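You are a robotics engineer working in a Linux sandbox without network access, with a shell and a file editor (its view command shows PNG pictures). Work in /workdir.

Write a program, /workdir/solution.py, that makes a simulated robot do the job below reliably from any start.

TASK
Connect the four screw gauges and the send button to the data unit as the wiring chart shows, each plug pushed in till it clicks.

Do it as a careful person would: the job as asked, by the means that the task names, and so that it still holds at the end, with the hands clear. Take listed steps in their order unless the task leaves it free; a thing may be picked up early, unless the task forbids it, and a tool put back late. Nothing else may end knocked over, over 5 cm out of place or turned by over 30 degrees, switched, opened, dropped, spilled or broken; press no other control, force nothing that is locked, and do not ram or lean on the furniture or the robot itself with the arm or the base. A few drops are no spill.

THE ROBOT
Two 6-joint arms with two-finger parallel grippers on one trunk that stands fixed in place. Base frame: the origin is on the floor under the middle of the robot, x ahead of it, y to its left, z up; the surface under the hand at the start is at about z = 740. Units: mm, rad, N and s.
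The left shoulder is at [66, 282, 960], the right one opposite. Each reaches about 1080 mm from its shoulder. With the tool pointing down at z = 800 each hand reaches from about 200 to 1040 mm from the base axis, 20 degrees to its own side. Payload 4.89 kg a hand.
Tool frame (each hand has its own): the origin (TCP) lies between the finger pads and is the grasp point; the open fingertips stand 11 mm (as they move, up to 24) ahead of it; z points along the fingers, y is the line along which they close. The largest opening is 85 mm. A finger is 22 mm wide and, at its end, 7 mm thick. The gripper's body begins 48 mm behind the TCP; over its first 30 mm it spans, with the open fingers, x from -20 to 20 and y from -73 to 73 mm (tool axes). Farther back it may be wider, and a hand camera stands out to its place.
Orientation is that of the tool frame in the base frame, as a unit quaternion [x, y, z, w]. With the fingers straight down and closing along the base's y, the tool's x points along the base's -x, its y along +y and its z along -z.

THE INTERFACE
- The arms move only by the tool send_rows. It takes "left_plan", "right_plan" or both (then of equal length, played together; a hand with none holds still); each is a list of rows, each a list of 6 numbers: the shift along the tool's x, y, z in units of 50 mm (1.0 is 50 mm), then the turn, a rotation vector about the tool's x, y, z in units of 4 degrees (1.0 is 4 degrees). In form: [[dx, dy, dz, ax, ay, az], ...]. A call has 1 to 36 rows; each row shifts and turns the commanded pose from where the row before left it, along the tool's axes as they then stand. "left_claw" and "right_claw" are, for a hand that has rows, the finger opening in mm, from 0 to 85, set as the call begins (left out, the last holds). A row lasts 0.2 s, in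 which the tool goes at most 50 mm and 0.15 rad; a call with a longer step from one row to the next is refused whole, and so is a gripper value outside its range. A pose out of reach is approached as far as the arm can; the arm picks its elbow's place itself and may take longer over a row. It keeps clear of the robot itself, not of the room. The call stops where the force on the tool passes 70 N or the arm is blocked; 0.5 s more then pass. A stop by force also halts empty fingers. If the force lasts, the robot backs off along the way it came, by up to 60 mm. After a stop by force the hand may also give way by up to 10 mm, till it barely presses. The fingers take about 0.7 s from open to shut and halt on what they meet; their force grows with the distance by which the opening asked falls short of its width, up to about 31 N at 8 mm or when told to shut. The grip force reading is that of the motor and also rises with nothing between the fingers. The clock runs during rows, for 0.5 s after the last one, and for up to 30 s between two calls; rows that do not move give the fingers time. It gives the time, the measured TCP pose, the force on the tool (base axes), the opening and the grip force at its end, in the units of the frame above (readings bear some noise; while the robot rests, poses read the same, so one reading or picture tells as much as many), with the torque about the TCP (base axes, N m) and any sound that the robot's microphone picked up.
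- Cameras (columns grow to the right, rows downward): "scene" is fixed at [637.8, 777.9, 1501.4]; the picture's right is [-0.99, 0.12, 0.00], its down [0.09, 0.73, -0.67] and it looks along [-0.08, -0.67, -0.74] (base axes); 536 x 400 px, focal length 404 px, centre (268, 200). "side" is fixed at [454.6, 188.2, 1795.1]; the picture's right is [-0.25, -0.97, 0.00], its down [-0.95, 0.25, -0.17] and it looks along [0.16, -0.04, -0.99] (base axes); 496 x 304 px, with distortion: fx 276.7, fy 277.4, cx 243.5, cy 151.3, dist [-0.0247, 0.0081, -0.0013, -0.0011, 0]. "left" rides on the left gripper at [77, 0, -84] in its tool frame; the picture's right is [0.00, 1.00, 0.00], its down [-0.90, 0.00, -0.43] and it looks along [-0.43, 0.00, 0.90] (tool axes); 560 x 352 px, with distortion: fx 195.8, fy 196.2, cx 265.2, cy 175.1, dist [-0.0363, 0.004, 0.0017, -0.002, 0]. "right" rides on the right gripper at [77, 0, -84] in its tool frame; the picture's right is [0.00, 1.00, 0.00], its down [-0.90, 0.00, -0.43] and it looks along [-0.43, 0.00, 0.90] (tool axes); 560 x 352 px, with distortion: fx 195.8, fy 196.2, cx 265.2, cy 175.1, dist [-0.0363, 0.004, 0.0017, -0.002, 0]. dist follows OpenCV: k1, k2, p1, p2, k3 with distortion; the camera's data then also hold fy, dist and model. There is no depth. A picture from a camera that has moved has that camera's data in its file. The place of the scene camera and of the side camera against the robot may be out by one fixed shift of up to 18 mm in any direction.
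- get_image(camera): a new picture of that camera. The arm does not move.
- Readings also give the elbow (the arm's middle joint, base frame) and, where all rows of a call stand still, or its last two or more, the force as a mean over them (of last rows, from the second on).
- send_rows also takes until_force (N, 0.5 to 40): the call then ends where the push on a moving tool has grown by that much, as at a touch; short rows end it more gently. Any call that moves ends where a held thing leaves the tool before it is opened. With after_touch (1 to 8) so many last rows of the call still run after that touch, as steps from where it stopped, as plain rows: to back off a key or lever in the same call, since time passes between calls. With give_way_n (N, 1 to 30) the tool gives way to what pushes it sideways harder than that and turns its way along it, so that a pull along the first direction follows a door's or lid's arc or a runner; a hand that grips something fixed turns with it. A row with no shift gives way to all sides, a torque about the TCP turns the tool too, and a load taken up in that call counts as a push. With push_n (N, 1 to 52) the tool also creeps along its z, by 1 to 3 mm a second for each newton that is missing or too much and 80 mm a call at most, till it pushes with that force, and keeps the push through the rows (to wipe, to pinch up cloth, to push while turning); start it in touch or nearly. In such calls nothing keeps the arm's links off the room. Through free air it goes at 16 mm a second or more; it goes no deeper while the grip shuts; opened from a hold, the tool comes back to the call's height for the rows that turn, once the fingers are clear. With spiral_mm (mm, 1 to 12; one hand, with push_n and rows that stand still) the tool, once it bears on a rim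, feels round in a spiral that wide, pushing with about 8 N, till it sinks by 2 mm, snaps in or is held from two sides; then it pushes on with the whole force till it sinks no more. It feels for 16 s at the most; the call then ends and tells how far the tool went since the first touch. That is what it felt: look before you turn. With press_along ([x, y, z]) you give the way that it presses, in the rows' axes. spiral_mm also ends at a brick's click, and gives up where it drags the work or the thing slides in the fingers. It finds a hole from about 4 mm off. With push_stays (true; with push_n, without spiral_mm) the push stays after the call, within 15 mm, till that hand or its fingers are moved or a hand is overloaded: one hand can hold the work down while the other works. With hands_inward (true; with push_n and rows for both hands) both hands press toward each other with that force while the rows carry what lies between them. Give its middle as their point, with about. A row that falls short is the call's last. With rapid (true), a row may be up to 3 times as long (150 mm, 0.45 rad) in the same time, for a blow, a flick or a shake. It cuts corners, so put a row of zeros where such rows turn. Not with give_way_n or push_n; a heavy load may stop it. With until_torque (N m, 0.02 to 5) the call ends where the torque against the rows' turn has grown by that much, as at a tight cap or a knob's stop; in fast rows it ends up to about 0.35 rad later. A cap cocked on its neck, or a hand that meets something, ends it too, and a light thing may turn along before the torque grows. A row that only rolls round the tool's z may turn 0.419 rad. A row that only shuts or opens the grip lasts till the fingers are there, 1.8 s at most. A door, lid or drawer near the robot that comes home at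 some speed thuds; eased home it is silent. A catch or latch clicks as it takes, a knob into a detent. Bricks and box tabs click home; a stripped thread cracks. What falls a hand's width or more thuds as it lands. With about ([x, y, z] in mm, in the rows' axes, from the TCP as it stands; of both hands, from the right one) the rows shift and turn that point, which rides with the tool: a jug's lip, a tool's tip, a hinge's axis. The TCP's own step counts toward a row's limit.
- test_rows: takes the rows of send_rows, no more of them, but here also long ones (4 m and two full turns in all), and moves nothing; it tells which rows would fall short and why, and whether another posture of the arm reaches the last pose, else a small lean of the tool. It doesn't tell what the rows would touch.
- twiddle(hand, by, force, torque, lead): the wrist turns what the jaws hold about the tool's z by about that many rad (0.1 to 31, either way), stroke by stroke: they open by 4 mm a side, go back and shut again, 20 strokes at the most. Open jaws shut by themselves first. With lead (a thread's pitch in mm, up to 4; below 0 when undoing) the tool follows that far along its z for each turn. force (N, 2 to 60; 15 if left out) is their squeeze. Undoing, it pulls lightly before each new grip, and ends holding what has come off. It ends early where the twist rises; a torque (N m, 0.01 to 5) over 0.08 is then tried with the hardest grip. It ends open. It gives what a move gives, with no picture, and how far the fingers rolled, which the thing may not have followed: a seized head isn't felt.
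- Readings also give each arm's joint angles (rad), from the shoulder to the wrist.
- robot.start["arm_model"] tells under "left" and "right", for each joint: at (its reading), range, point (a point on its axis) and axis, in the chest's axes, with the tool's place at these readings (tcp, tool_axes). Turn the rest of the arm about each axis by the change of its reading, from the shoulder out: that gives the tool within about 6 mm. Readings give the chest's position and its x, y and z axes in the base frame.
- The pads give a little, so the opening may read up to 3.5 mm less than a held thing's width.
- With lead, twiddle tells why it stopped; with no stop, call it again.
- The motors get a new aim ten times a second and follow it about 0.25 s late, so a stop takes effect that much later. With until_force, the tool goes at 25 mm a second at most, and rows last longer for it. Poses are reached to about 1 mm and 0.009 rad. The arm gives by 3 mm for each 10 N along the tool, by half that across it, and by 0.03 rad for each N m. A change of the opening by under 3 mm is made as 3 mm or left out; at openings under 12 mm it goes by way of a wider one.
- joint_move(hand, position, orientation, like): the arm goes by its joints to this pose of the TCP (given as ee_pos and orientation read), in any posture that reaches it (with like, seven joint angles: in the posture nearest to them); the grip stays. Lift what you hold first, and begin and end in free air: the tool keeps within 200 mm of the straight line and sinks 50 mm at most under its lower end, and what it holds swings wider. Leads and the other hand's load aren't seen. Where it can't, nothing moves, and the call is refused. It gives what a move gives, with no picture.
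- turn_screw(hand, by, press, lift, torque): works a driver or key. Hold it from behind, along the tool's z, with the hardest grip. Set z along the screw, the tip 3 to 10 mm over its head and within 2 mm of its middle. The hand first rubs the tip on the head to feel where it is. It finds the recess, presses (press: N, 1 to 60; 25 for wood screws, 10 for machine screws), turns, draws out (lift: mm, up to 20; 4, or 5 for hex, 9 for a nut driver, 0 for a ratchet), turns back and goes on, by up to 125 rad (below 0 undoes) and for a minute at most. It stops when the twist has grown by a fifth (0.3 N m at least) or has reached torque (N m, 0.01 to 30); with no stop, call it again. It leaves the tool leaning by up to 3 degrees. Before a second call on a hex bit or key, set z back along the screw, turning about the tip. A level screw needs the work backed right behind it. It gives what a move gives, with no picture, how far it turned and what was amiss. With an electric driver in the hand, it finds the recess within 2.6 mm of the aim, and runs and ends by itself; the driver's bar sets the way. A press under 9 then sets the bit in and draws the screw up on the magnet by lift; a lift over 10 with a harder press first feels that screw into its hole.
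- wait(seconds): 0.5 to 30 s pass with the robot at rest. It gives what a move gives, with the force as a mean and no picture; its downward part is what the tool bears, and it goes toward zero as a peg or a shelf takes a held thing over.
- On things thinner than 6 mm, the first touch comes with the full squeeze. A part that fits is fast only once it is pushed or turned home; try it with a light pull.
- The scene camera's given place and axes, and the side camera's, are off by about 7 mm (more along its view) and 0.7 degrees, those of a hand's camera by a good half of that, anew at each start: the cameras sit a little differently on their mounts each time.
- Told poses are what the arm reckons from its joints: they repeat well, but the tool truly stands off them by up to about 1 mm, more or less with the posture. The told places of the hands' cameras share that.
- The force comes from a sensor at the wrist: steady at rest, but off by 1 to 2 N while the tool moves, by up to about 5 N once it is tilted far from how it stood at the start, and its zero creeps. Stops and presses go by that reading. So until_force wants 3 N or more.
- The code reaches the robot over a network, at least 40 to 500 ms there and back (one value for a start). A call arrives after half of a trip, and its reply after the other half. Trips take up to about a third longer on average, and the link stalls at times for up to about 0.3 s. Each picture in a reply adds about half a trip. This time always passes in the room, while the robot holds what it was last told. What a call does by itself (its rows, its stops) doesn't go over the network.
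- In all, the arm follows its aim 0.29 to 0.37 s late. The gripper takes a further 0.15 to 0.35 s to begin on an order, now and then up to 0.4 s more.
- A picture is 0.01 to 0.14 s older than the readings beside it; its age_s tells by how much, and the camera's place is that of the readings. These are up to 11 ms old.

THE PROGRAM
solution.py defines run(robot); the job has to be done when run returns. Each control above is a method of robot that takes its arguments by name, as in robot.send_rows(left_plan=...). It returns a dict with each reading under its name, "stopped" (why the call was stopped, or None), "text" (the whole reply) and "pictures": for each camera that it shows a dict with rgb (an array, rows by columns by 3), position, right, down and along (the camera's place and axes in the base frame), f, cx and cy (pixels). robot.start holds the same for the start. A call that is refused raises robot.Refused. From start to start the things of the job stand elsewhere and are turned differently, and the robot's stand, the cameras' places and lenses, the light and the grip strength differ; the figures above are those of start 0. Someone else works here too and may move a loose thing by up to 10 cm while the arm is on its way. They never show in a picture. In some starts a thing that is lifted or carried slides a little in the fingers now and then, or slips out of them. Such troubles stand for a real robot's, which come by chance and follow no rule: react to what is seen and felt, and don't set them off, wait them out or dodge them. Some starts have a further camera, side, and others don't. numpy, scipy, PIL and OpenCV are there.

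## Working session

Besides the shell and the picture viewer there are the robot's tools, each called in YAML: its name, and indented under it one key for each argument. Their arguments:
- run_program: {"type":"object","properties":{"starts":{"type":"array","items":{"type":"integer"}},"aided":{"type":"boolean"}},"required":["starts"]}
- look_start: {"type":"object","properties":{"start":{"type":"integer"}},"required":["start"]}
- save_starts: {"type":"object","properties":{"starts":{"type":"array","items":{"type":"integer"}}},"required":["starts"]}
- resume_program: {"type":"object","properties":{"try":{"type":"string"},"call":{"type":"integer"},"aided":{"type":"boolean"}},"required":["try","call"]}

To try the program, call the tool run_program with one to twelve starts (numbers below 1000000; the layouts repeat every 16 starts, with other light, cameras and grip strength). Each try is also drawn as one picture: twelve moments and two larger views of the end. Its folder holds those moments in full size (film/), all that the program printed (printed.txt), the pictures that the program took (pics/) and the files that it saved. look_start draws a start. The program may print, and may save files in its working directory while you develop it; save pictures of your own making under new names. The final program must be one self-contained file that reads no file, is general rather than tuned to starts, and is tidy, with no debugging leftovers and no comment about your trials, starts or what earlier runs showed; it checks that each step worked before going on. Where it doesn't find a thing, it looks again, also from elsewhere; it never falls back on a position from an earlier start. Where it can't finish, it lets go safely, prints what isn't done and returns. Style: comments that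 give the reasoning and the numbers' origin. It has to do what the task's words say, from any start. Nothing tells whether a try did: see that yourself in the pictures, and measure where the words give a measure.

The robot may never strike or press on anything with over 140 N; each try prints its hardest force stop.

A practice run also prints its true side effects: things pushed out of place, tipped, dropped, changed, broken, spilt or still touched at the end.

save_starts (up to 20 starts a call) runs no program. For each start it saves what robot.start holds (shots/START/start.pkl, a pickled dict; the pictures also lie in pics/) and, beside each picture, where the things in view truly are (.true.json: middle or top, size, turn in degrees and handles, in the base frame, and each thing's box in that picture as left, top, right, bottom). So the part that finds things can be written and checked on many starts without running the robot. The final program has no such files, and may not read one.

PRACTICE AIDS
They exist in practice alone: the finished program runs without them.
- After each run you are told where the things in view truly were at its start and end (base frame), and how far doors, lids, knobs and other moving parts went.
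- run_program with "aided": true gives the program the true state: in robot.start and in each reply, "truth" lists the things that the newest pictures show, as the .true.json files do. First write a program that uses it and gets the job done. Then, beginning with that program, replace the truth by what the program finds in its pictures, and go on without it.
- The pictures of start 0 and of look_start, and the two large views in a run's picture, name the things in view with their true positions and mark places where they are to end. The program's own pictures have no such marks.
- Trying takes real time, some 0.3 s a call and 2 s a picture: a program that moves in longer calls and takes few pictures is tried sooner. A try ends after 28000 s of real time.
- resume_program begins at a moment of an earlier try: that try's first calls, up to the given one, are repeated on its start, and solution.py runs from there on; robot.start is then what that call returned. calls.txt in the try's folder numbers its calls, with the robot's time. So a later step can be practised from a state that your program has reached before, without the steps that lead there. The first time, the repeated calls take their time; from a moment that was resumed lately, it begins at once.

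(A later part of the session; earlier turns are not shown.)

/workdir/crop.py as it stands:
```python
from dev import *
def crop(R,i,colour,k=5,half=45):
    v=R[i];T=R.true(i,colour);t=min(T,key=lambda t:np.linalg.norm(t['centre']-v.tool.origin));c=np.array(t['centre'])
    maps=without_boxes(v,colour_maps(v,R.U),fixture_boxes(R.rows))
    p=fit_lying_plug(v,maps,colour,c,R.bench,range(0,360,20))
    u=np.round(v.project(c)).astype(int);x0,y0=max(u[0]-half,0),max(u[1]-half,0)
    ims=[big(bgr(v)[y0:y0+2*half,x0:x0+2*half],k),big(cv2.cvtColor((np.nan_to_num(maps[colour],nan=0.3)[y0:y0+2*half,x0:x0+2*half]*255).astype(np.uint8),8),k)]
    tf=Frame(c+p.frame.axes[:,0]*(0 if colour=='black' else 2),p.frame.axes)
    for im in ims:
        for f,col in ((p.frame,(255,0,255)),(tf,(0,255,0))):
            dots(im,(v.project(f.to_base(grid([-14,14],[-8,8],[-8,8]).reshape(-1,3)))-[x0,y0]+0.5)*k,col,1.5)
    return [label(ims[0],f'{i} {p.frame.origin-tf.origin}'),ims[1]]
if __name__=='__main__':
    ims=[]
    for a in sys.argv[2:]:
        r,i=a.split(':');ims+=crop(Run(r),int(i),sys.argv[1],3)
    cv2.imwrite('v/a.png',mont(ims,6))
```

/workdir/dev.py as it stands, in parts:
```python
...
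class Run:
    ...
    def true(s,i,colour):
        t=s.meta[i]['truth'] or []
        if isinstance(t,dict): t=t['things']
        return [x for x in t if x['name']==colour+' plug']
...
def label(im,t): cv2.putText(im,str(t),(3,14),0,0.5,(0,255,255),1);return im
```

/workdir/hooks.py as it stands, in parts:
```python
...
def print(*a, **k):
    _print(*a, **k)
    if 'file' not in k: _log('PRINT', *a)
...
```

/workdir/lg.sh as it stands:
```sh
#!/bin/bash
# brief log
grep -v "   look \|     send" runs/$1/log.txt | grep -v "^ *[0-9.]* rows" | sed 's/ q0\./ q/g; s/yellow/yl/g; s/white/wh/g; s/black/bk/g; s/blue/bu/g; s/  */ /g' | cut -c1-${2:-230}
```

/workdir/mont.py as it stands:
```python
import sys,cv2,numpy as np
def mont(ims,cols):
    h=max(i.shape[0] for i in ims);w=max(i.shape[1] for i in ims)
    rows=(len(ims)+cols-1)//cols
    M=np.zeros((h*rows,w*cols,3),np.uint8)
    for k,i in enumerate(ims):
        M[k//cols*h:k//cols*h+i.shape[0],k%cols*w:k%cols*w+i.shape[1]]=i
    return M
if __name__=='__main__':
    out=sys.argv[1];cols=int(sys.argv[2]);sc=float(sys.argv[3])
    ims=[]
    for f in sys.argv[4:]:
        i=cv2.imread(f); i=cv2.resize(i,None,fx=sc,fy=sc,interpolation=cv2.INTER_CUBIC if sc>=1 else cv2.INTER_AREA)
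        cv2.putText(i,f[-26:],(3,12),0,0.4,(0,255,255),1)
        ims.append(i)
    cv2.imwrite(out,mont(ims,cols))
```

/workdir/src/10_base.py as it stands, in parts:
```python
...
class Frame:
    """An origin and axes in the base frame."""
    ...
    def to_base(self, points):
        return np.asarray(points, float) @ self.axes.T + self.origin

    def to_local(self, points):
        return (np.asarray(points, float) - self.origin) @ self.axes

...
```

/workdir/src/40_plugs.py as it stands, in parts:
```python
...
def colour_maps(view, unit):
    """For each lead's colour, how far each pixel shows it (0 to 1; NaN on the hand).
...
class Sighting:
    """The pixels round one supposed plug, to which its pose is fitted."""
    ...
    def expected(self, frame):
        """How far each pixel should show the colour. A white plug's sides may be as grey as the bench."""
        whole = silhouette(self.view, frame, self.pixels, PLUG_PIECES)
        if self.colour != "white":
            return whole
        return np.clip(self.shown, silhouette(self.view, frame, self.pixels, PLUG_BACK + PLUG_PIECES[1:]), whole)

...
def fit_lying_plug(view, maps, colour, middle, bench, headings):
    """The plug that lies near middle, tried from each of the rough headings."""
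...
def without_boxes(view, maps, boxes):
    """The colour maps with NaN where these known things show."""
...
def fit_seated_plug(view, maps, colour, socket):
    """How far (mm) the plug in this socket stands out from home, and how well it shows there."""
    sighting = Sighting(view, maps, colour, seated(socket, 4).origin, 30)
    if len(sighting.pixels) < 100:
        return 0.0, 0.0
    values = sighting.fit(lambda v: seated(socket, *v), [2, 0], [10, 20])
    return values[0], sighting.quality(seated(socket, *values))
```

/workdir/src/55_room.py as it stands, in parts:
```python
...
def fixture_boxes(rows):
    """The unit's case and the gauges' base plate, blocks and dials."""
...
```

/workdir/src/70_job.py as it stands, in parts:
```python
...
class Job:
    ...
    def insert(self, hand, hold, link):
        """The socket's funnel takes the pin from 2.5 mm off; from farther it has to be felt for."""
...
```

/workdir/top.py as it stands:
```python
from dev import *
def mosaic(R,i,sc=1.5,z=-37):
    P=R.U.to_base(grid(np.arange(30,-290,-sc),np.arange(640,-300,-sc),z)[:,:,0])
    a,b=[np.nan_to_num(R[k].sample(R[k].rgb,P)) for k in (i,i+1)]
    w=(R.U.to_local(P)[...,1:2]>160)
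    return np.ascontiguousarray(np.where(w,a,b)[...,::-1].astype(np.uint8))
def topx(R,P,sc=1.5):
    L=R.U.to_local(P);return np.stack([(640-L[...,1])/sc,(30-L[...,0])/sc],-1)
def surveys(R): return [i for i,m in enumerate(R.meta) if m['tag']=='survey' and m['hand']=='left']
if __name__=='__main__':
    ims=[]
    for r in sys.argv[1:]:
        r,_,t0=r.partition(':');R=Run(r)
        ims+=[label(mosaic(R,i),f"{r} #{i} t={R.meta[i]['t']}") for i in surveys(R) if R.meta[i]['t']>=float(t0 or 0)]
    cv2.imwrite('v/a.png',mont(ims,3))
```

run_program:
  starts: [32,37,39,41,44,47]
  aided: true

```text
start 32: the program ran to its end; ended at 441 s after 205 calls; force stops 0; side effects: none; picture: runs/016_start32/film.png
truly, at the start (base frame, mm): red lead middle [544.0, 222.0, 743.0]; red plug middle [550.0, 476.0, 748.0], turned -92.0 degrees; red plug middle [539.0, -31.0, 748.0], turned -81.0 degrees; blue lead middle [632.0, 216.0, 743.0]; blue plug middle [631.0, 480.0, 748.0], turned -71.0 degrees; blue plug middle [633.0, -48.0, 748.0], turned -81.0 degrees; yellow lead middle [484.0, 170.0, 743.0]; yellow plug middle [494.0, 364.0, 748.0], turned -111.0 degrees; yellow plug middle [474.0, -23.0, 748.0], turned -40.0 degrees; white lead middle [667.0, 130.0, 743.0]; white plug middle [649.0, 333.0, 748.0], turned -74.0 degrees; white plug middle [684.0, -73.0, 748.0], turned -78.0 degrees; black lead middle [611.0, -237.0, 743.0]; black plug middle [586.0, -147.0, 748.0], turned 62.0 degrees
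truly, at the end (base frame, mm): red lead middle [614.0, 234.0, 766.0]; red plug middle [694.0, 430.0, 785.0], turned 164.0 degrees; red plug middle [694.0, 39.0, 785.0], turned 88.0 degrees; blue lead middle [616.0, 155.0, 759.0]; blue plug middle [694.0, 360.0, 785.0], turned 173.0 degrees; blue plug middle [694.0, -49.0, 785.0], turned 95.0 degrees; yellow lead middle [603.0, 183.0, 765.0]; yellow plug middle [694.0, 290.0, 784.0], turned 1.0 degrees; yellow plug middle [694.0, 83.0, 784.0], turned 173.0 degrees; white lead middle [602.0, 106.0, 763.0]; white plug middle [694.0, 220.0, 785.0], turned -111.0 degrees; white plug middle [694.0, -5.0, 786.0], turned 27.0 degrees; black lead middle [620.0, -155.0, 762.0]; black plug middle [696.0, -93.0, 785.0], turned 141.0 degrees; wiring chart middle [940.0, -89.0, 908.0], turned -105.0 degrees
t 440.1 pics 63 pushes 22 shifts 1 tries [1, 1, 2, 1, 1, 1, 2, 1, 1] cpu 47

start 37: the program ran to its end; ended at 563 s after 277 calls; force stops 0; side effects: none; picture: runs/016_start37/film.png
truly, at the start (base frame, mm): red lead middle [806.0, 182.0, 743.0]; red plug middle [751.0, 429.0, 748.0], turned -77.0 degrees; red plug middle [860.0, -66.0, 748.0], turned -72.0 degrees; blue lead middle [862.0, 119.0, 743.0]; blue plug middle [879.0, 381.0, 748.0], turned -82.0 degrees; blue plug middle [843.0, -143.0, 748.0], turned -95.0 degrees; yellow lead middle [673.0, 29.0, 743.0]; yellow plug middle [657.0, 222.0, 748.0], turned -103.0 degrees; yellow plug middle [688.0, -164.0, 748.0], turned -32.0 degrees; white lead middle [867.0, 37.0, 744.0]; white plug middle [854.0, 241.0, 748.0], turned -80.0 degrees; white plug middle [883.0, -166.0, 748.0], turned -88.0 degrees; black lead middle [814.0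, -342.0, 743.0]; black plug middle [786.0, -255.0, 748.0], turned 52.0 degrees
truly, at the end (base frame, mm): red lead middle [814.0, 134.0, 767.0]; red plug middle [894.0, 330.0, 785.0], turned 24.0 degrees; red plug middle [894.0, -61.0, 785.0], turned 74.0 degrees; blue lead middle [839.0, 86.0, 749.0]; blue plug middle [894.0, 260.0, 785.0], turned 110.0 degrees; blue plug middle [740.0, -111.0, 748.0], turned 101.0 degrees; yellow lead middle [673.0, 29.0, 743.0]; yellow plug middle [657.0, 222.0, 748.0], turned -103.0 degrees; yellow plug middle [688.0, -164.0, 748.0], turned -32.0 degrees; white lead middle [802.0, 4.0, 761.0]; white plug middle [894.0, 120.0, 785.0], turned -163.0 degrees; white plug middle [894.0, -105.0, 785.0], turned 25.0 degrees; black lead middle [820.0, -255.0, 762.0]; black plug middle [896.0, -193.0, 785.0], turned 113.0 degrees; wiring chart middle [1170.0, -96.0, 908.0], turned -107.0 degrees
rying again, as the fingers did not close on the red plug alone.
Trying again, as neither hand reaches the plug and its place.
Trying again, as neither hand reaches the plug and its place.
Trying again, as neither hand reaches the plug and its place.
Trying again, as neither hand reaches the plug and its place.
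Trying again, as neither hand reaches the plug and its place.
Trying again, as neither hand reaches the plug and its place.
Trying again, as neither hand reaches the plug and its place.
Trying again, as neither hand reaches the plug and its place.
Trying again, as neither hand reaches the plug and its place.
Trying again, as neither hand reaches the plug and its place.
Trying again, as neither hand reaches the plug and its place.
Trying again, as neither hand reaches the plug and its place.
Trying again, as neither hand reaches the plug and its place.
Trying again, as neither hand reaches the plug and its place.
Trying again, as neither hand reaches the plug and its place.
Trying again, as neither hand reaches the plug and its place.
Trying again, as neither hand reaches the plug and its place.
Trying again, as neither hand reaches the plug and its place.
Trying again, as neither hand reaches the plug and its place.
Trying again, as neither hand reaches the plug and its place.
Trying again, as neither hand reaches the plug and its place.
Trying again, as neither hand reaches the plug and its place.
Trying again, as neither hand reaches the plug and its place.
Trying again, as neither hand reaches the plug and its place.
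Trying again, as neither hand reaches the plug and its place.
Trying again, as neither hand reaches the plug and its place.
Trying again, as neither hand reaches the plug and its place.
Trying again, as neither hand reaches the plug and its place.
Trying again, as neither hand reaches the plug and its place.
Trying again, as neither hand reaches the plug and its place.
Trying again, as neither hand reaches the plug and its place.
Trying again, as neither hand reaches the plug and its place.
Trying again, as neither hand reaches the plug and its place.
Trying again, as neither hand reaches the plug and its place.
Trying again, as neither hand reaches the plug and its place.
Not done: yellow plug into socket 3 from the left of the gauges
Not done: yellow plug into socket 1 from the left of the unit
Not done: blue plug into socket 4 from the left of the unit
t 562.3 pics 124 pushes 12 shifts 4 tries [1, 1, 0, 1, 0, 1, 1, 35, 1] cpu 142

start 39: the program ran to its end; ended at 417 s after 205 calls; force stops 0; side effects: none; picture: runs/016_start39/film.png
truly, at the start (base frame, mm): red lead middle [477.0, 191.0, 743.0]; red plug middle [466.0, 444.0, 748.0], turned -88.0 degrees; red plug middle [488.0, -63.0, 748.0], turned -78.0 degrees; blue lead middle [644.0, 297.0, 744.0]; blue plug middle [592.0, 551.0, 748.0], turned -130.0 degrees; blue plug middle [681.0, 40.0, 748.0], turned -10.0 degrees; yellow lead middle [516.0, 270.0, 743.0]; yellow plug middle [507.0, 463.0, 748.0], turned -106.0 degrees; yellow plug middle [524.0, 76.0, 748.0], turned -34.0 degrees; white lead middle [639.0, 157.0, 744.0]; white plug middle [610.0, 357.0, 748.0], turned 2.0 degrees; white plug middle [678.0, -41.0, 748.0], turned -153.0 degrees; black lead middle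 [601.0, -162.0, 743.0]; black plug middle [580.0, -57.0, 748.0], turned 92.0 degrees
truly, at the end (base frame, mm): red lead middle [611.0, 280.0, 767.0]; red plug middle [693.0, 480.0, 784.0], turned 16.0 degrees; red plug middle [694.0, 89.0, 785.0], turned 119.0 degrees; blue lead middle [623.0, 210.0, 766.0]; blue plug middle [694.0, 410.0, 785.0], turned -164.0 degrees; blue plug middle [694.0, 1.0, 785.0], turned 26.0 degrees; yellow lead middle [607.0, 245.0, 763.0]; yellow plug middle [694.0, 340.0, 785.0], turned 156.0 degrees; yellow plug middle [694.0, 133.0, 785.0], turned 53.0 degrees; white lead middle [612.0, 138.0, 765.0]; white plug middle [694.0, 270.0, 785.0], turned -61.0 degrees; white plug middle [694.0, 45.0, 785.0], turned 116.0 degrees; black lead middle [621.0, -107.0, 758.0]; black plug middle [696.0, -43.0, 785.0], turned -157.0 degrees; wiring chart middle [987.0, 65.0, 908.0], turned -86.0 degrees
t 417.0 pics 64 pushes 19 shifts 2 tries [1, 1, 1, 1, 1, 1, 1, 2, 1] cpu 60

start 41: the program ran to its end; ended at 471 s after 219 calls; force stops 0; side effects: none; picture: runs/016_start41/film.png
truly, at the start (base frame, mm): red lead middle [662.0, 90.0, 743.0]; red plug middle [683.0, 337.0, 748.0], turned -95.0 degrees; red plug middle [639.0, -155.0, 748.0], turned -97.0 degrees; blue lead middle [655.0, 183.0, 744.0]; blue plug middle [639.0, 446.0, 748.0], turned -70.0 degrees; blue plug middle [669.0, -80.0, 748.0], turned -88.0 degrees; yellow lead middle [519.0, 250.0, 744.0]; yellow plug middle [508.0, 443.0, 748.0], turned -86.0 degrees; yellow plug middle [546.0, 60.0, 748.0], turned -75.0 degrees; white lead middle [511.0, 102.0, 744.0]; white plug middle [473.0, 296.0, 748.0], turned -89.0 degrees; white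 plug middle [513.0, -100.0, 748.0], turned -9.0 degrees; black lead middle [595.0, -226.0, 743.0]; black plug middle [552.0, -131.0, 748.0], turned 98.0 degrees; wiring chart middle [963.0, -60.0, 908.0], turned -94.0 degrees
truly, at the end (base frame, mm): red lead middle [617.0, 233.0, 762.0]; red plug middle [694.0, 430.0, 785.0], turned -164.0 degrees; red plug middle [694.0, 39.0, 785.0], turned 134.0 degrees; blue lead middle [617.0, 155.0, 758.0]; blue plug middle [694.0, 360.0, 785.0], turned -165.0 degrees; blue plug middle [694.0, -49.0, 785.0], turned 180.0 degrees; yellow lead middle [604.0, 181.0, 766.0]; yellow plug middle [694.0, 290.0, 785.0], turned 142.0 degrees; yellow plug middle [694.0, 83.0, 785.0], turned -15.0 degrees; white lead middle [602.0, 105.0, 763.0]; white plug middle [694.0, 220.0, 785.0], turned -114.0 degrees; white plug middle [694.0, -5.0, 785.0], turned 90.0 degrees; black lead middle [620.0, -156.0, 761.0]; black plug middle [696.0, -93.0, 785.0], turned -156.0 degrees; wiring chart middle [963.0, -60.0, 908.0], turned -94.0 degrees
t 470.3 pics 67 pushes 19 shifts 3 tries [1, 1, 1, 2, 1, 1, 1, 1, 1] cpu 81

start 44: the program ran to its end; ended at 491 s after 250 calls; force stops 0; side effects: none; picture: runs/016_start44/film.png
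truly, at the start (base frame, mm): red lead middle [572.0, 104.0, 743.0]; red plug middle [568.0, 358.0, 748.0], turned 93.0 degrees; red plug middle [544.0, -147.0, 748.0], turned 65.0 degrees; blue lead middle [628.0, -7.0, 743.0]; blue plug middle [689.0, 250.0, 748.0], turned -89.0 degrees; blue plug middle [565.0, -263.0, 748.0], turned -97.0 degrees; yellow lead middle [607.0, 184.0, 743.0]; yellow plug middle [650.0, 373.0, 748.0], turned 80.0 degrees; yellow plug middle [560.0, -5.0, 748.0], turned 85.0 degrees; white lead middle [717.0, 53.0, 743.0]; white plug middle [733.0, 256.0, 748.0], turned -83.0 degrees; white plug middle [701.0, -150.0, 748.0], turned -87.0 degrees; black lead middle [648.0, -307.0, 743.0]; black plug middle [625.0, -200.0, 748.0], turned 95.0 degrees
truly, at the end (base frame, mm): red lead middle [664.0, 134.0, 764.0]; red plug middle [744.0, 330.0, 785.0], turned 55.0 degrees; red plug middle [744.0, -61.0, 785.0], turned 31.0 degrees; blue lead middle [661.0, 54.0, 765.0]; blue plug middle [744.0, 260.0, 785.0], turned -29.0 degrees; blue plug middle [743.0, -149.0, 786.0], turned 48.0 degrees; yellow lead middle [664.0, 99.0, 767.0]; yellow plug middle [744.0, 190.0, 785.0], turned 161.0 degrees; yellow plug middle [744.0, -17.0, 785.0], turned 28.0 degrees; white lead middle [653.0, 1.0, 761.0]; white plug middle [744.0, 120.0, 785.0], turned 88.0 degrees; white plug middle [744.0, -105.0, 785.0], turned 97.0 degrees; black lead middle [671.0, -257.0, 757.0]; black plug middle [746.0, -193.0, 785.0], turned -101.0 degrees; wiring chart middle [998.0, -314.0, 908.0], turned -89.0 degrees
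Trying again, as the white plug did not click.
t 490.8 pics 69 pushes 32 shifts 1 tries [1, 1, 1, 2, 1, 1, 2, 1, 3] cpu 58

start 47: the program ran to its end; ended at 496 s after 219 calls; force stops 0; side effects: none; picture: runs/016_start47/film.png
truly, at the start (base frame, mm): red lead middle [703.0, 396.0, 743.0]; red plug middle [700.0, 649.0, 748.0], turned -90.0 degrees; red plug middle [706.0, 142.0, 748.0], turned -80.0 degrees; blue lead middle [725.0, 282.0, 743.0]; blue plug middle [735.0, 545.0, 748.0], turned -74.0 degrees; blue plug middle [714.0, 18.0, 748.0], turned -84.0 degrees; yellow lead middle [596.0, 369.0, 743.0]; yellow plug middle [584.0, 562.0, 748.0], turned -104.0 degrees; yellow plug middle [609.0, 176.0, 748.0], turned -33.0 degrees; white lead middle [596.0, 191.0, 743.0]; white plug middle [627.0, 393.0, 748.0], turned -88.0 degrees; white plug middle [565.0, -10.0, 748.0], turned -91.0 degrees; black lead middle [649.0, -126.0, 743.0]; black plug middle [606.0, -30.0, 748.0], turned 100.0 degrees
truly, at the end (base frame, mm): red lead middle [670.0, 336.0, 757.0]; red plug middle [744.0, 530.0, 784.0], turned -2.0 degrees; red plug middle [744.0, 139.0, 785.0], turned 97.0 degrees; blue lead middle [667.0, 255.0, 758.0]; blue plug middle [744.0, 460.0, 785.0], turned -120.0 degrees; blue plug middle [744.0, 51.0, 785.0], turned 107.0 degrees; yellow lead middle [653.0, 283.0, 766.0]; yellow plug middle [744.0, 390.0, 785.0], turned -149.0 degrees; yellow plug middle [744.0, 183.0, 785.0], turned 62.0 degrees; white lead middle [651.0, 205.0, 764.0]; white plug middle [744.0, 320.0, 785.0], turned -64.0 degrees; white plug middle [744.0, 95.0, 785.0], turned 29.0 degrees; black lead middle [670.0, -56.0, 758.0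]; black plug middle [746.0, 7.0, 784.0], turned 22.0 degrees; wiring chart middle [993.0, -82.0, 908.0], turned -106.0 degrees
t 494.7 pics 67 pushes 19 shifts 3 tries [1, 1, 1, 1, 1, 1, 2, 1, 1] cpu 83
```

```bash
cd /workdir && ./lg.sh 016_start37 250 | grep -v "close\|held" | head -42; python3 - <<'E'
from top import *
R=Run('016_start37');S=surveys(R)
cv2.imwrite('v/a.png',mont([label(mosaic(R,i),f"#{i} t={R.meta[i]['t']}") for i in S[:12]],3))
E
```

```text
 43.0 SURVEY yl(-253,328,96 q93) yl(-222,-61,-85 q91) red(-160,537,102 q91) red(-49,38,-77 q87) bu(-66,-40,-91 q84) wh(-56,348,90 q83) bk(-125,-150,86 q81) bu(-30,489,85 q84) wh(-27,-63,-87 q80) || 
 43.0 order 10.4 whiu:3.2 whig:0.2 blug:3.0 bluu:3.1 blau:0.0 redu:0.4 redg:0.0 yelu:0.0 yelg:0.0
 43.0 SHIFT wh(-27,-63,-87 q80) (0, 24, 0) to [-117. -62.8]
 85.5 SURVEY yl(-222,-61,-85 q91) yl(-253,329,96 q93) red(-98,34,-94 q89) red(-160,537,102 q91) bu(-114,-33,-90 q86) wh(-112,-66,-109 q84) bu(-30,487,86 q87) wh(-54,341,89 q84) bk(-125,-151,86 q81) || 
 85.5 order 8.0 blau:0.2 redu:0.6 whig:0.3 blug:3.0 whiu:3.2 bluu:0.0 redg:0.0 yelu:0.0 yelg:0.0
 85.5 SHIFT bu(-30,487,86 q87) (0, -13, 0) to [-105.1 512.4]
 127.6 SURVEY yl(-253,329,96 q92) yl(-222,-61,-85 q91) bu(-115,-15,-97 q89) red(-160,537,102 q91) bu(-103,513,91 q89) red(-96,35,-94 q87) wh(-100,-63,-102 q84) wh(-94,348,96 q85) bk(-125,-150,86 q81) || 
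 127.6 order 2.2 blau:0.0 redu:0.6 whig:0.2 whiu:0.3 blug:0.0 bluu:0.4 redg:0.0 yelu:0.0 yelg:0.0
 127.6 CONNECT bk(-125,-150,86 q81) unit 4 (20, 0.0, -2.0)
 167.2 SURVEY yl(-253,328,96 q93) yl(-222,-60,-85 q91) bu(-115,-15,-97 q89) red(-159,537,102 q91) bu(-103,512,91 q90) red(-96,35,-94 q87) wh(-100,-63,-102 q84) wh(-93,347,96 q84) || blau:-0.3/65
 167.2 order 2.8 redu:0.7 whig:0.4 whiu:0.2 blug:0.0 bluu:0.6 redg:0.0 yelg:0.3 yelu:0.0
 167.2 SHIFT red(-96,35,-94 q87) (20, 0.0, -2.0) to [-81.2 59.7]
 212.6 SURVEY yl(-253,329,96 q93) yl(-222,-60,-85 q91) bu(-121,-12,-114 q89) red(-148,508,102 q91) red(-97,1,-91 q87) wh(-100,-65,-94 q85) bu(-102,512,92 q88) wh(-94,346,96 q85) || blau:-0.4/66
 212.6 order 5.5 redu:3.4 whig:0.5 whiu:0.2 blug:0.0 bluu:0.7 redg:0.0 yelg:0.2 yelu:0.0
 212.6 SHIFT wh(-100,-65,-94 q85) (20, 0.0, -2.0) to [-175.2 -114.6]
 253.9 SURVEY yl(-253,328,96 q93) yl(-222,-61,-85 q91) bu(-164,-4,-126 q90) red(-110,1,-84 q89) red(-148,508,102 q91) bu(-102,510,94 q89) wh(-94,287,83 q87) wh(-174,-115,-105 q84) || blau:-0.2/66
 253.9 order 1.8 blug:0.0 redg:0.1 whig:0.1 redu:0.0 whiu:0.3 bluu:0.3 yelg:0.2 yelu:0.0
 253.9 CONNECT bu(-102,510,94 q89) gauges 1 (20, 0.0, -2.0)
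 292.6 SURVEY yl(-222,-61,-85 q91) yl(-253,329,96 q93) bu(-164,-5,-126 q89) red(-110,1,-85 q89) red(-148,508,102 q91) wh(-94,287,82 q88) wh(-175,-116,-106 q85) || blug:0.5/86 blau:-0.0/65
 292.6 order 1.9 redg:0.1 whig:0.4 redu:0.1 whiu:0.3 bluu:0.3 yelu:0.0 yelg:0.2
 292.6 CONNECT red(-148,508,102 q91) gauges 0 (20, 0.0, -2.0)
 328.6 SURVEY yl(-253,329,96 q93) yl(-222,-60,-85 q90) bu(-165,-4,-128 q89) red(-107,-8,-85 q89) wh(-94,287,82 q87) wh(-174,-116,-107 q84) || redg:0.3/89 blug:0.1/86 blau:-0.4/66
 328.6 order 1.6 whig:0.4 redu:0.0 whiu:0.3 bluu:0.3 yelg:0.2 yelu:0.0
 328.6 CONNECT wh(-94,287,82 q87) gauges 3 (20, 0.0, -2.0)
 363.8 SURVEY yl(-253,328,96 q93) yl(-222,-60,-85 q90) bu(-169,-5,-143 q90) red(-111,6,-84 q88) wh(-170,-113,-107 q84) || redg:-0.1/90 blug:0.0/86 whig:-0.1/89 blau:-0.6/65
 363.8 order 1.5 redu:0.4 whiu:0.3 bluu:0.2 yelu:0.0 yelg:0.3
 363.8 CONNECT red(-111,6,-84 q88) unit 1 (20, 5, -2.0)
 398.8 SURVEY yl(-253,328,95 q93) yl(-222,-60,-86 q90) bu(-169,-5,-144 q90) wh(-170,-113,-106 q85) || redg:0.1/90 blug:0.1/87 whig:0.4/89 redu:0.5/89 blau:-0.4/65
 398.8 order 1.0 whiu:0.3 bluu:0.2 yelg:0.3 yelu:0.0
 398.8 CONNECT wh(-170,-113,-106 q85) unit 2 (20, 0.0, -2.0)
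 437.2 SURVEY yl(-222,-60,-85 q91) yl(-253,329,95 q92) bu(-171,-6,-156 q89) || redg:0.1/89 blug:0.4/87 whig:0.2/89 redu:0.8/88 whiu:1.1/86 blau:-0.5/67
 437.2 order 0.8 bluu:0.4 yelg:0.4 yelu:0.0
 437.2 CONNECT bu(-171,-6,-156 q89) unit 3 (20, 0.0, -2.0)
 437.2 PRINT Trying again, as neither hand reaches the plug and its place.
 440.8 SURVEY yl(-222,-61,-85 q91) yl(-253,328,96 q92) bu(-171,-6,-156 q89) || redg:0.3/90 blug:0.8/88 whig:0.1/89 redu:0.6/89 whiu:0.3/84 bluu:-5.7/0! blau:0.1/66
 440.8 order 0.7 bluu:0.2 yelg:0.4 yelu:0.0
 440.8 CONNECT bu(-171,-6,-156 q89) unit 3 (20, 0.0, -2.0)
 440.8 PRINT Trying again, as neither hand reaches the plug and its place.
 444.6 SURVEY yl(-222,-60,-85 q91) yl(-253,329,96 q92) bu(-171,-6,-156 q90) || redg:0.2/89 blug:0.3/87 whig:-0.1/89 redu:0.7/89 whiu:0.7/84 bluu:-3.5/0! blau:-0.2/66
 444.6 order 0.8 bluu:0.4 yelg:0.3 yelu:0.0
 444.6 CONNECT bu(-171,-6,-156 q90) unit 3 (20, 0.0, -2.0)
 444.6 PRINT Trying again, as neither hand reaches the plug and its place.
```

View /workdir/v/a.png

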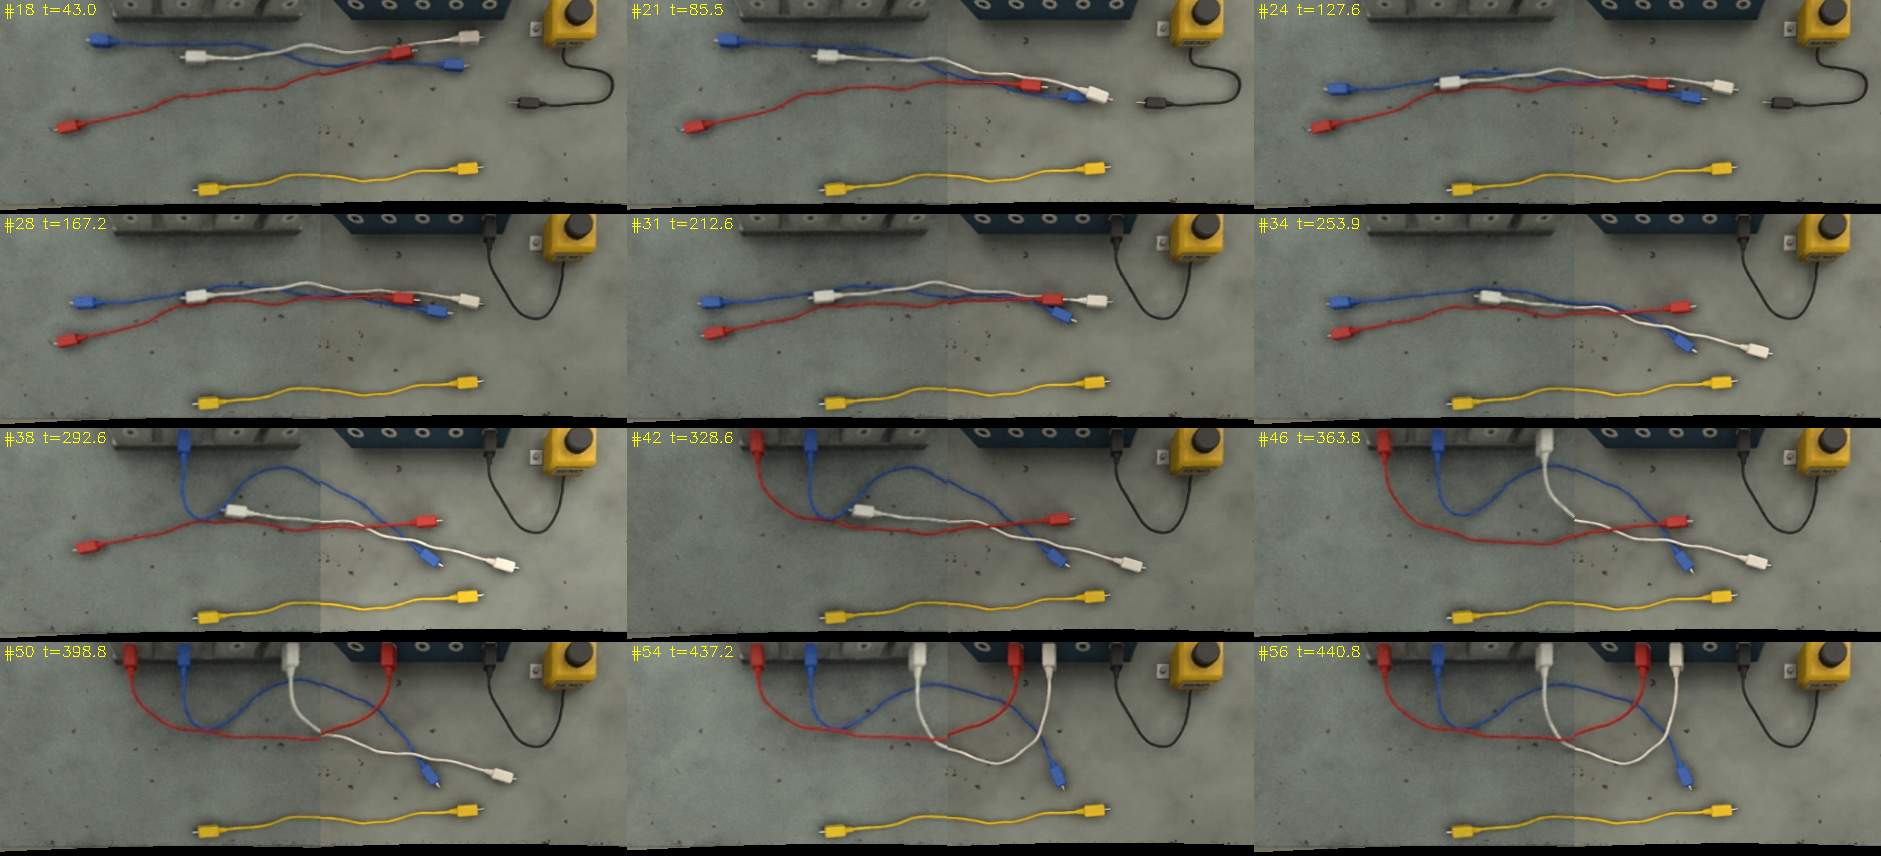

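```bash
cd /workdir && f(){ sed 's/  */ /g; s/send [a-z]* //; s/{.*claw.: \([0-9.]*\)}/claw \1/; s/SURVEY.*||/S/' | cut -c1-${1:-150}; }; awk '$1>=167 && $1<=213' runs/016_start37/log.txt | f; echo; grep -n "did not click" runs/016_start44/log.txt; awk '/CONNECT white/{n++} n>=1' runs/016_start44/log.txt | f 170 | grep -v "order\|look" | awk '/did not click/{k=1} {a[NR]=$0} k==1&&!e{e=NR} END{for(i=e-42;i<=e+6;i++)print a[i]}'
```

```text
 167.2 look 28 left survey
 167.2 look 29 right survey
 167.2 S blau:-0.3/65
 167.2 order 2.8 redu:0.7 whig:0.4 whiu:0.2 blug:0.0 bluu:0.6 redg:0.0 yelg:0.3 yelu:0.0
 167.2 SHIFT red(-96,35,-94 q0.87) (20, 0.0, -2.0) to [-81.2 59.7]
 190.1 look 30 left hover
 190.1 close red(-96,35,-95 q0.90) err [ 1.1 0.5 -0.1] tilt 89
 192.1 2 {} [815.6 -54. 789.7] F [0.7 1.1 0.1] w 25.3 g 0.1 
 195.5 12 {'until_force': 4} [814.7 -62.1 767.6] F [ 0.2 0.7 -0.6] w 25.3 g 0.0 
 197.7 3 claw 0 [815.1 -62.2 767.8] F [0.4 0.1 1. ] w 5.5 g 36.6 
 199.8 3 claw 25.0 [815.1 -62.2 767.8] F [ 0.2 0.5 -0.5] w 24.8 g 0.0 
 201.2 2 {'until_force': 4} [814.9 -60.7 770.9] F [ 0. 0.7 -0.7] w 24.8 g 0.0 
 203.1 3 claw 0 [814.9 -60.7 771. ] F [-0.1 0.9 -0.4] w 2.8 g 38.3 
 205.1 3 claw 25.0 [814.9 -60.7 771. ] F [-0.2 0.8 -0.7] w 24.8 g 0.1 
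 207.0 3 claw 30.8 [814.9 -60.7 771. ] F [-0.3 0.7 -0.6] w 30.8 g 0.1 
 208.8 4 {} [816.6 -40.1 827.1] F [ 0.5 0.6 -0.2] w 30.8 g 0.0 
 208.8 PRINT Trying again, as the fingers did not close on the red plug alone.
 212.6 look 31 left survey
 212.6 look 32 right survey
 212.6 S blau:-0.4/66
 212.6 order 5.5 redu:3.4 whig:0.5 whiu:0.2 blug:0.0 bluu:0.7 redg:0.0 yelg:0.2 yelu:0.0
 212.6 SHIFT white(-100,-65,-94 q0.85) (20, 0.0, -2.0) to [-175.2 -114.6]

78: 157.0 PRINT Trying again, as the white plug did not click.






















 102.4 CONNECT white(-74,416,93 q0.85) gauges 3 (20, 0.0, -2.0)
 109.4 close white(-76,418,90 q0.88) err [-1.3 3.3 -2.1] tilt 81
 110.8 2 {} [684.9 297. 790.6] F [-0.4 -1.6 0.6] w 25.2 g 0.0 
 114.0 13 {'until_force': 4} [684.5 305.7 766.7] F [-0.3 -0.9 0.8] w 25.2 g 0.0 
 116.1 3 claw 0 [684.7 305.6 766.9] F [ 0.5 -0.6 1. ] w 16.1 g 39.8 
 124.0 36 {'until_force': 6.0} [691.2 178.6 834.2] F [-0.5 -1.4 -0.3] w 16.1 g 40.1 
 127.0 12 {'until_force': 6.0} [694.2 119.7 834.5] F [ 0.2 -0.2 -1.4] w 16.1 g 40.3 
 127.0 held err [ 3.9 -0.2 -2.5] tilt 81
 129.6 9 {'until_force': 6.0} [720.4 120.8 804.7] F [-0.5 -0.9 -1.4] w 16.1 g 39.6 
 132.2 10 {'push_n': 20.0} [735.5 119.8 805.6] F [-19.2 -1.3 4.7] w 16.1 g 40.1 
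 133.7 4 {} [727.1 120.4 805.2] F [-0.3 -0.5 -1.2] w 16.1 g 39.5 
 135.0 3 {} [720.3 121.3 804.2] F [ 0.2 -1.2 -1.1] w 16.1 g 39.9 
 144.4 3 {'push_n': 20.0, 'spiral_mm': 7} [735.8 119.8 807. ] F [-1.8 -1.5 -0.6] w 16.1 g 40.0 stopped in row 3 (left hand): it sank and bears again, or is held from two 
 147.1 10 {'push_n': 20.0} [736.3 119.7 807.3] F [-18.2 0.3 4.1] w 16.1 g 39.5 
 148.9 6 {} [717.4 119.7 806.5] F [ 0.2 -1.1 -1.2] w 16.1 g 39.7 
 148.9 PUT DOWN
 150.6 5 {'until_force': 6.0} [700.8 118.9 805.8] F [-0.4 -0.5 -1.1] w 16.1 g 40.1 
 153.8 13 {'until_force': 4} [701. 119.4 767.9] F [-0.1 -1.2 -1. ] w 16.1 g 39.5 
 155.5 3 claw 25.0 [701. 119.4 767.9] F [-0.4 -0.9 -0.7] w 24.8 g 0.1 
 157.0 4 {} [679.6 119.1 824.5] F [-0.1 -0.8 -1.1] w 24.8 g 0.1 
 157.0 PRINT Trying again, as the white plug did not click.
 158.8 S whig:0.5/3! blau:-3.5/66
 158.8 PUSH AGAIN black plug into socket 5 from the left of the unit -3.521996080203424
 169.4 21 {'until_force': 4} [ 738.4 -192.5 802.3] F [-0.8 0.4 0.6] w 28.7 g 0.0 
 171.2 3 claw 0 [ 738.2 -192.9 803.3] F [-3.2 -2. 0.8] w 16.1 g 39.6 
 172.9 5 {'push_n': 20.0} [ 738.4 -192.9 803.5] F [-21.4 -4.5 5.9] w 16.1 g 39.9 
 174.8 3 claw 25.0 [ 738.4 -193. 802.7] F [-1.6 0.5 0.6] w 24.8 g 0.1 
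```

```bash
cd /workdir && cat > st.py <<'E'
import re,sys,glob,numpy as np
np.set_printoptions(precision=1,suppress=True,linewidth=200)
H=[]
for f in sorted(sum([glob.glob(f'runs/{r}_start*/log.txt') for r in sys.argv[1:]],[])):
    last=None;con=''
    for l in open(f):
        if 'CONNECT' in l: con=l.strip()
        m=re.search(r'(close|held) .*err \[(.*)\] tilt (\d+)',l)
        if m:
            e=np.array(m[2].split(),float)
            if m[1]=='close': last=(e,int(m[3]))
            else:
                H.append([*e,int(m[3])])
                if np.abs(e[1:]).max()>2.2 or abs(e[0])>4 or int(m[3])<86: print(f[5:-8],con[:70],'| close',last,'held',e,m[3])
        if 'HEARD' in l and 'snap' not in l: print(f[5:-8],re.sub(' +',' ',l.strip())[:170])
H=np.array(H);print(len(H),H.mean(0),H.std(0))
E
python3 st.py 015 016
```

```text
015_start16 145.7 CONNECT black(-124,-142,84 q0.82) unit 4 (20, 0.0, -2.0) | close (array([-0.3, -5.2,  0.4]), 90) held [-5.9 -0.7  0.5] 90
015_start21 266.2 CONNECT black(-125,-151,87 q0.82) unit 4 (20, 0.0, -2.0) | close (array([-0.3, -5.5,  0.7]), 90) held [-5.6 -0.3  1.1] 90
015_start31 386.6 CONNECT red(-54,45,-85 q0.90) unit 1 (20, 10, -2.0) | close (array([0.2, 2.2, 0.4]), 90) held [-2.  -0.5  2.3] 91
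016_start32 73.9 CONNECT white(-68,-122,-91 q0.90) unit 2 (20, 5, -2.0) | close (array([-0.2, -1.1, -2.7]), 80) held [ 0.3  1.  -2.3] 80
016_start32 241.0 CONNECT black(-125,-143,86 q0.80) unit 4 (20, 0.0, -2.0) | close (array([-1.4, -4.6,  0.3]), 90) held [-4.7  0.2  0.4] 90
016_start37 127.6 CONNECT black(-125,-150,86 q0.81) unit 4 (20, 0.0, -2.0) | close (array([-1. , -4.5, -0.1]), 90) held [-4.3 -0.8 -0.3] 90
016_start41 286.2 CONNECT black(-158,-126,90 q0.83) unit 4 (20, 0.0, -2.0) | close (array([ 1.2, -3.9,  0.3]), 90) held [-4.5 -0.3  0.5] 90
016_start44 102.4 CONNECT white(-74,416,93 q0.85) gauges 3 (20, 0.0, -2.0) | close (array([-1.3,  3.3, -2.1]), 81) held [ 3.9 -0.2 -2.5] 81
102 [-1.  -0.1  0.4 90. ] [1.6 0.7 0.8 1.6]
```

```bash
cd /workdir && A=""; for r in 015_start16 015_start21 015_start28 016_start32 016_start37 016_start39 016_start41 016_start44 016_start47; do i=$(grep -B1 "close black" runs/$r/log.txt | head -1 | awk '{print $3}'); A="$A $r:$i"; done; python3 crop.py black $A
```

```text
(no output)
```

View /workdir/v/a.png

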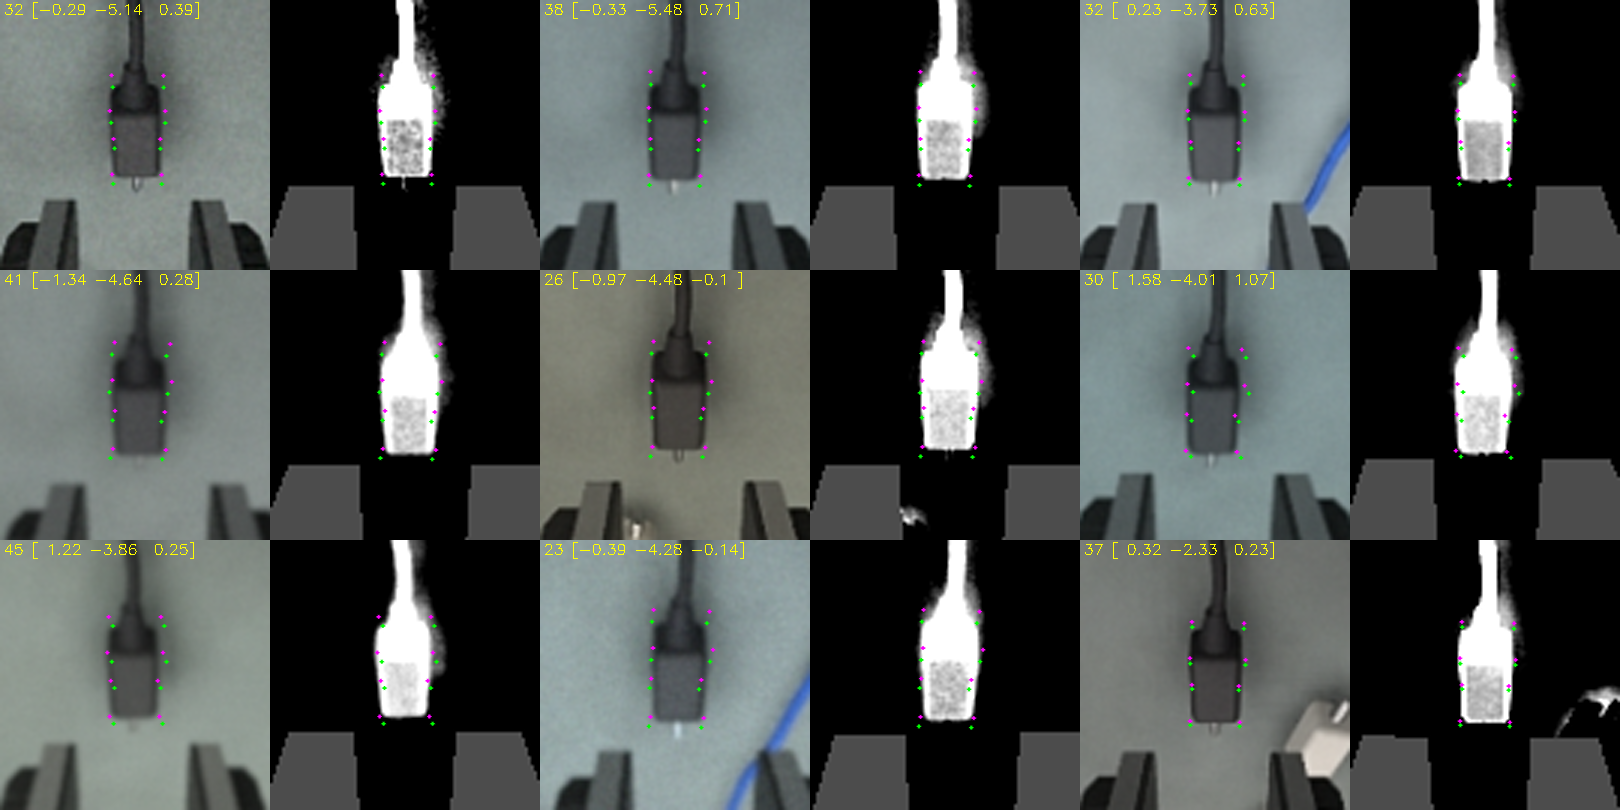

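```bash
cd /workdir && cat > /tmp/b.py <<'E'
import sys;sys.path.insert(0,'/workdir')
from dev import *
W=[1]
def misfit(self,frame):
    e=(self.expected(frame)-self.shown)
    return np.where(e<0,W[0]*e,e)*(1-self.foreign)
Sighting.misfit=misfit
C=[];S=[]
for r in sorted(glob.glob('runs/01[56]_start*')):
    R=Run(r[5:])
    for i,m in enumerate(R.meta):
        if m['tag']!='hover': continue
        aim=Frame(m['origin'],m['axes']).to_base([0,0,75]);T=[t for t in R.true(i,'black') if np.linalg.norm(t['centre']-aim)<25 and t['centre'][2]<760]
        if T: v=R[i];C.append((v,without_boxes(v,colour_maps(v,R.U),fixture_boxes(R.rows)),np.array(T[0]['centre']),R.bench))
    i=[k for k,m in enumerate(R.meta) if m['tag']=='survey'][-1]
    S.append((R[i],colour_maps(R[i],R.U),[l for l in R.links if l.colour=='black'][0].socket))
for w in (1,0.5,0.3,0.15):
    W[0]=w;E=[]
    for v,maps,c,b in C:
        p=fit_lying_plug(v,maps,'black',c+[2,-3,0],b,[90]);E.append([*-p.frame.to_local(c)[:2],p.quality])
    E=np.array(E);print(w,len(E),E.mean(0),E.std(0),np.abs(E).max(0),np.round([fit_seated_plug(v,m,'black',s)[0] for v,m,s in S],1))
E
python3 /tmp/b.py
```

```text
1 12 [-4.12 -0.23  0.82] [0.79 0.68 0.02] [5.5  1.66 0.86] [-4.4 -5.3 -0.8 -0.4 -1.2 -2.6 -5.2  0.2 -1.8 -6.2 -3.6  0.9]
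0.5 12 [-3.52 -0.19  0.82] [0.79 0.69 0.02] [4.78 1.59 0.86] [-3.3 -4.2 -1.1 -0.5 -0.9 -3.1 -5.1  0.2 -1.5 -6.  -2.7  0.8]
0.3 12 [-3.26 -0.17  0.83] [0.8  0.69 0.02] [4.42 1.56 0.86] [-2.3 -3.2 -1.2 -0.5 -0.9 -3.4 -4.5  0.1 -1.9 -5.4 -2.6  0.8]
0.15 12 [-3.04 -0.16  0.83] [0.76 0.69 0.02] [4.28 1.54 0.86] [-2.6 -1.8 -1.3 -0.4 -0.9 -3.9 -4.4  0.1 -1.8 -5.1 -2.5  0.8]
```

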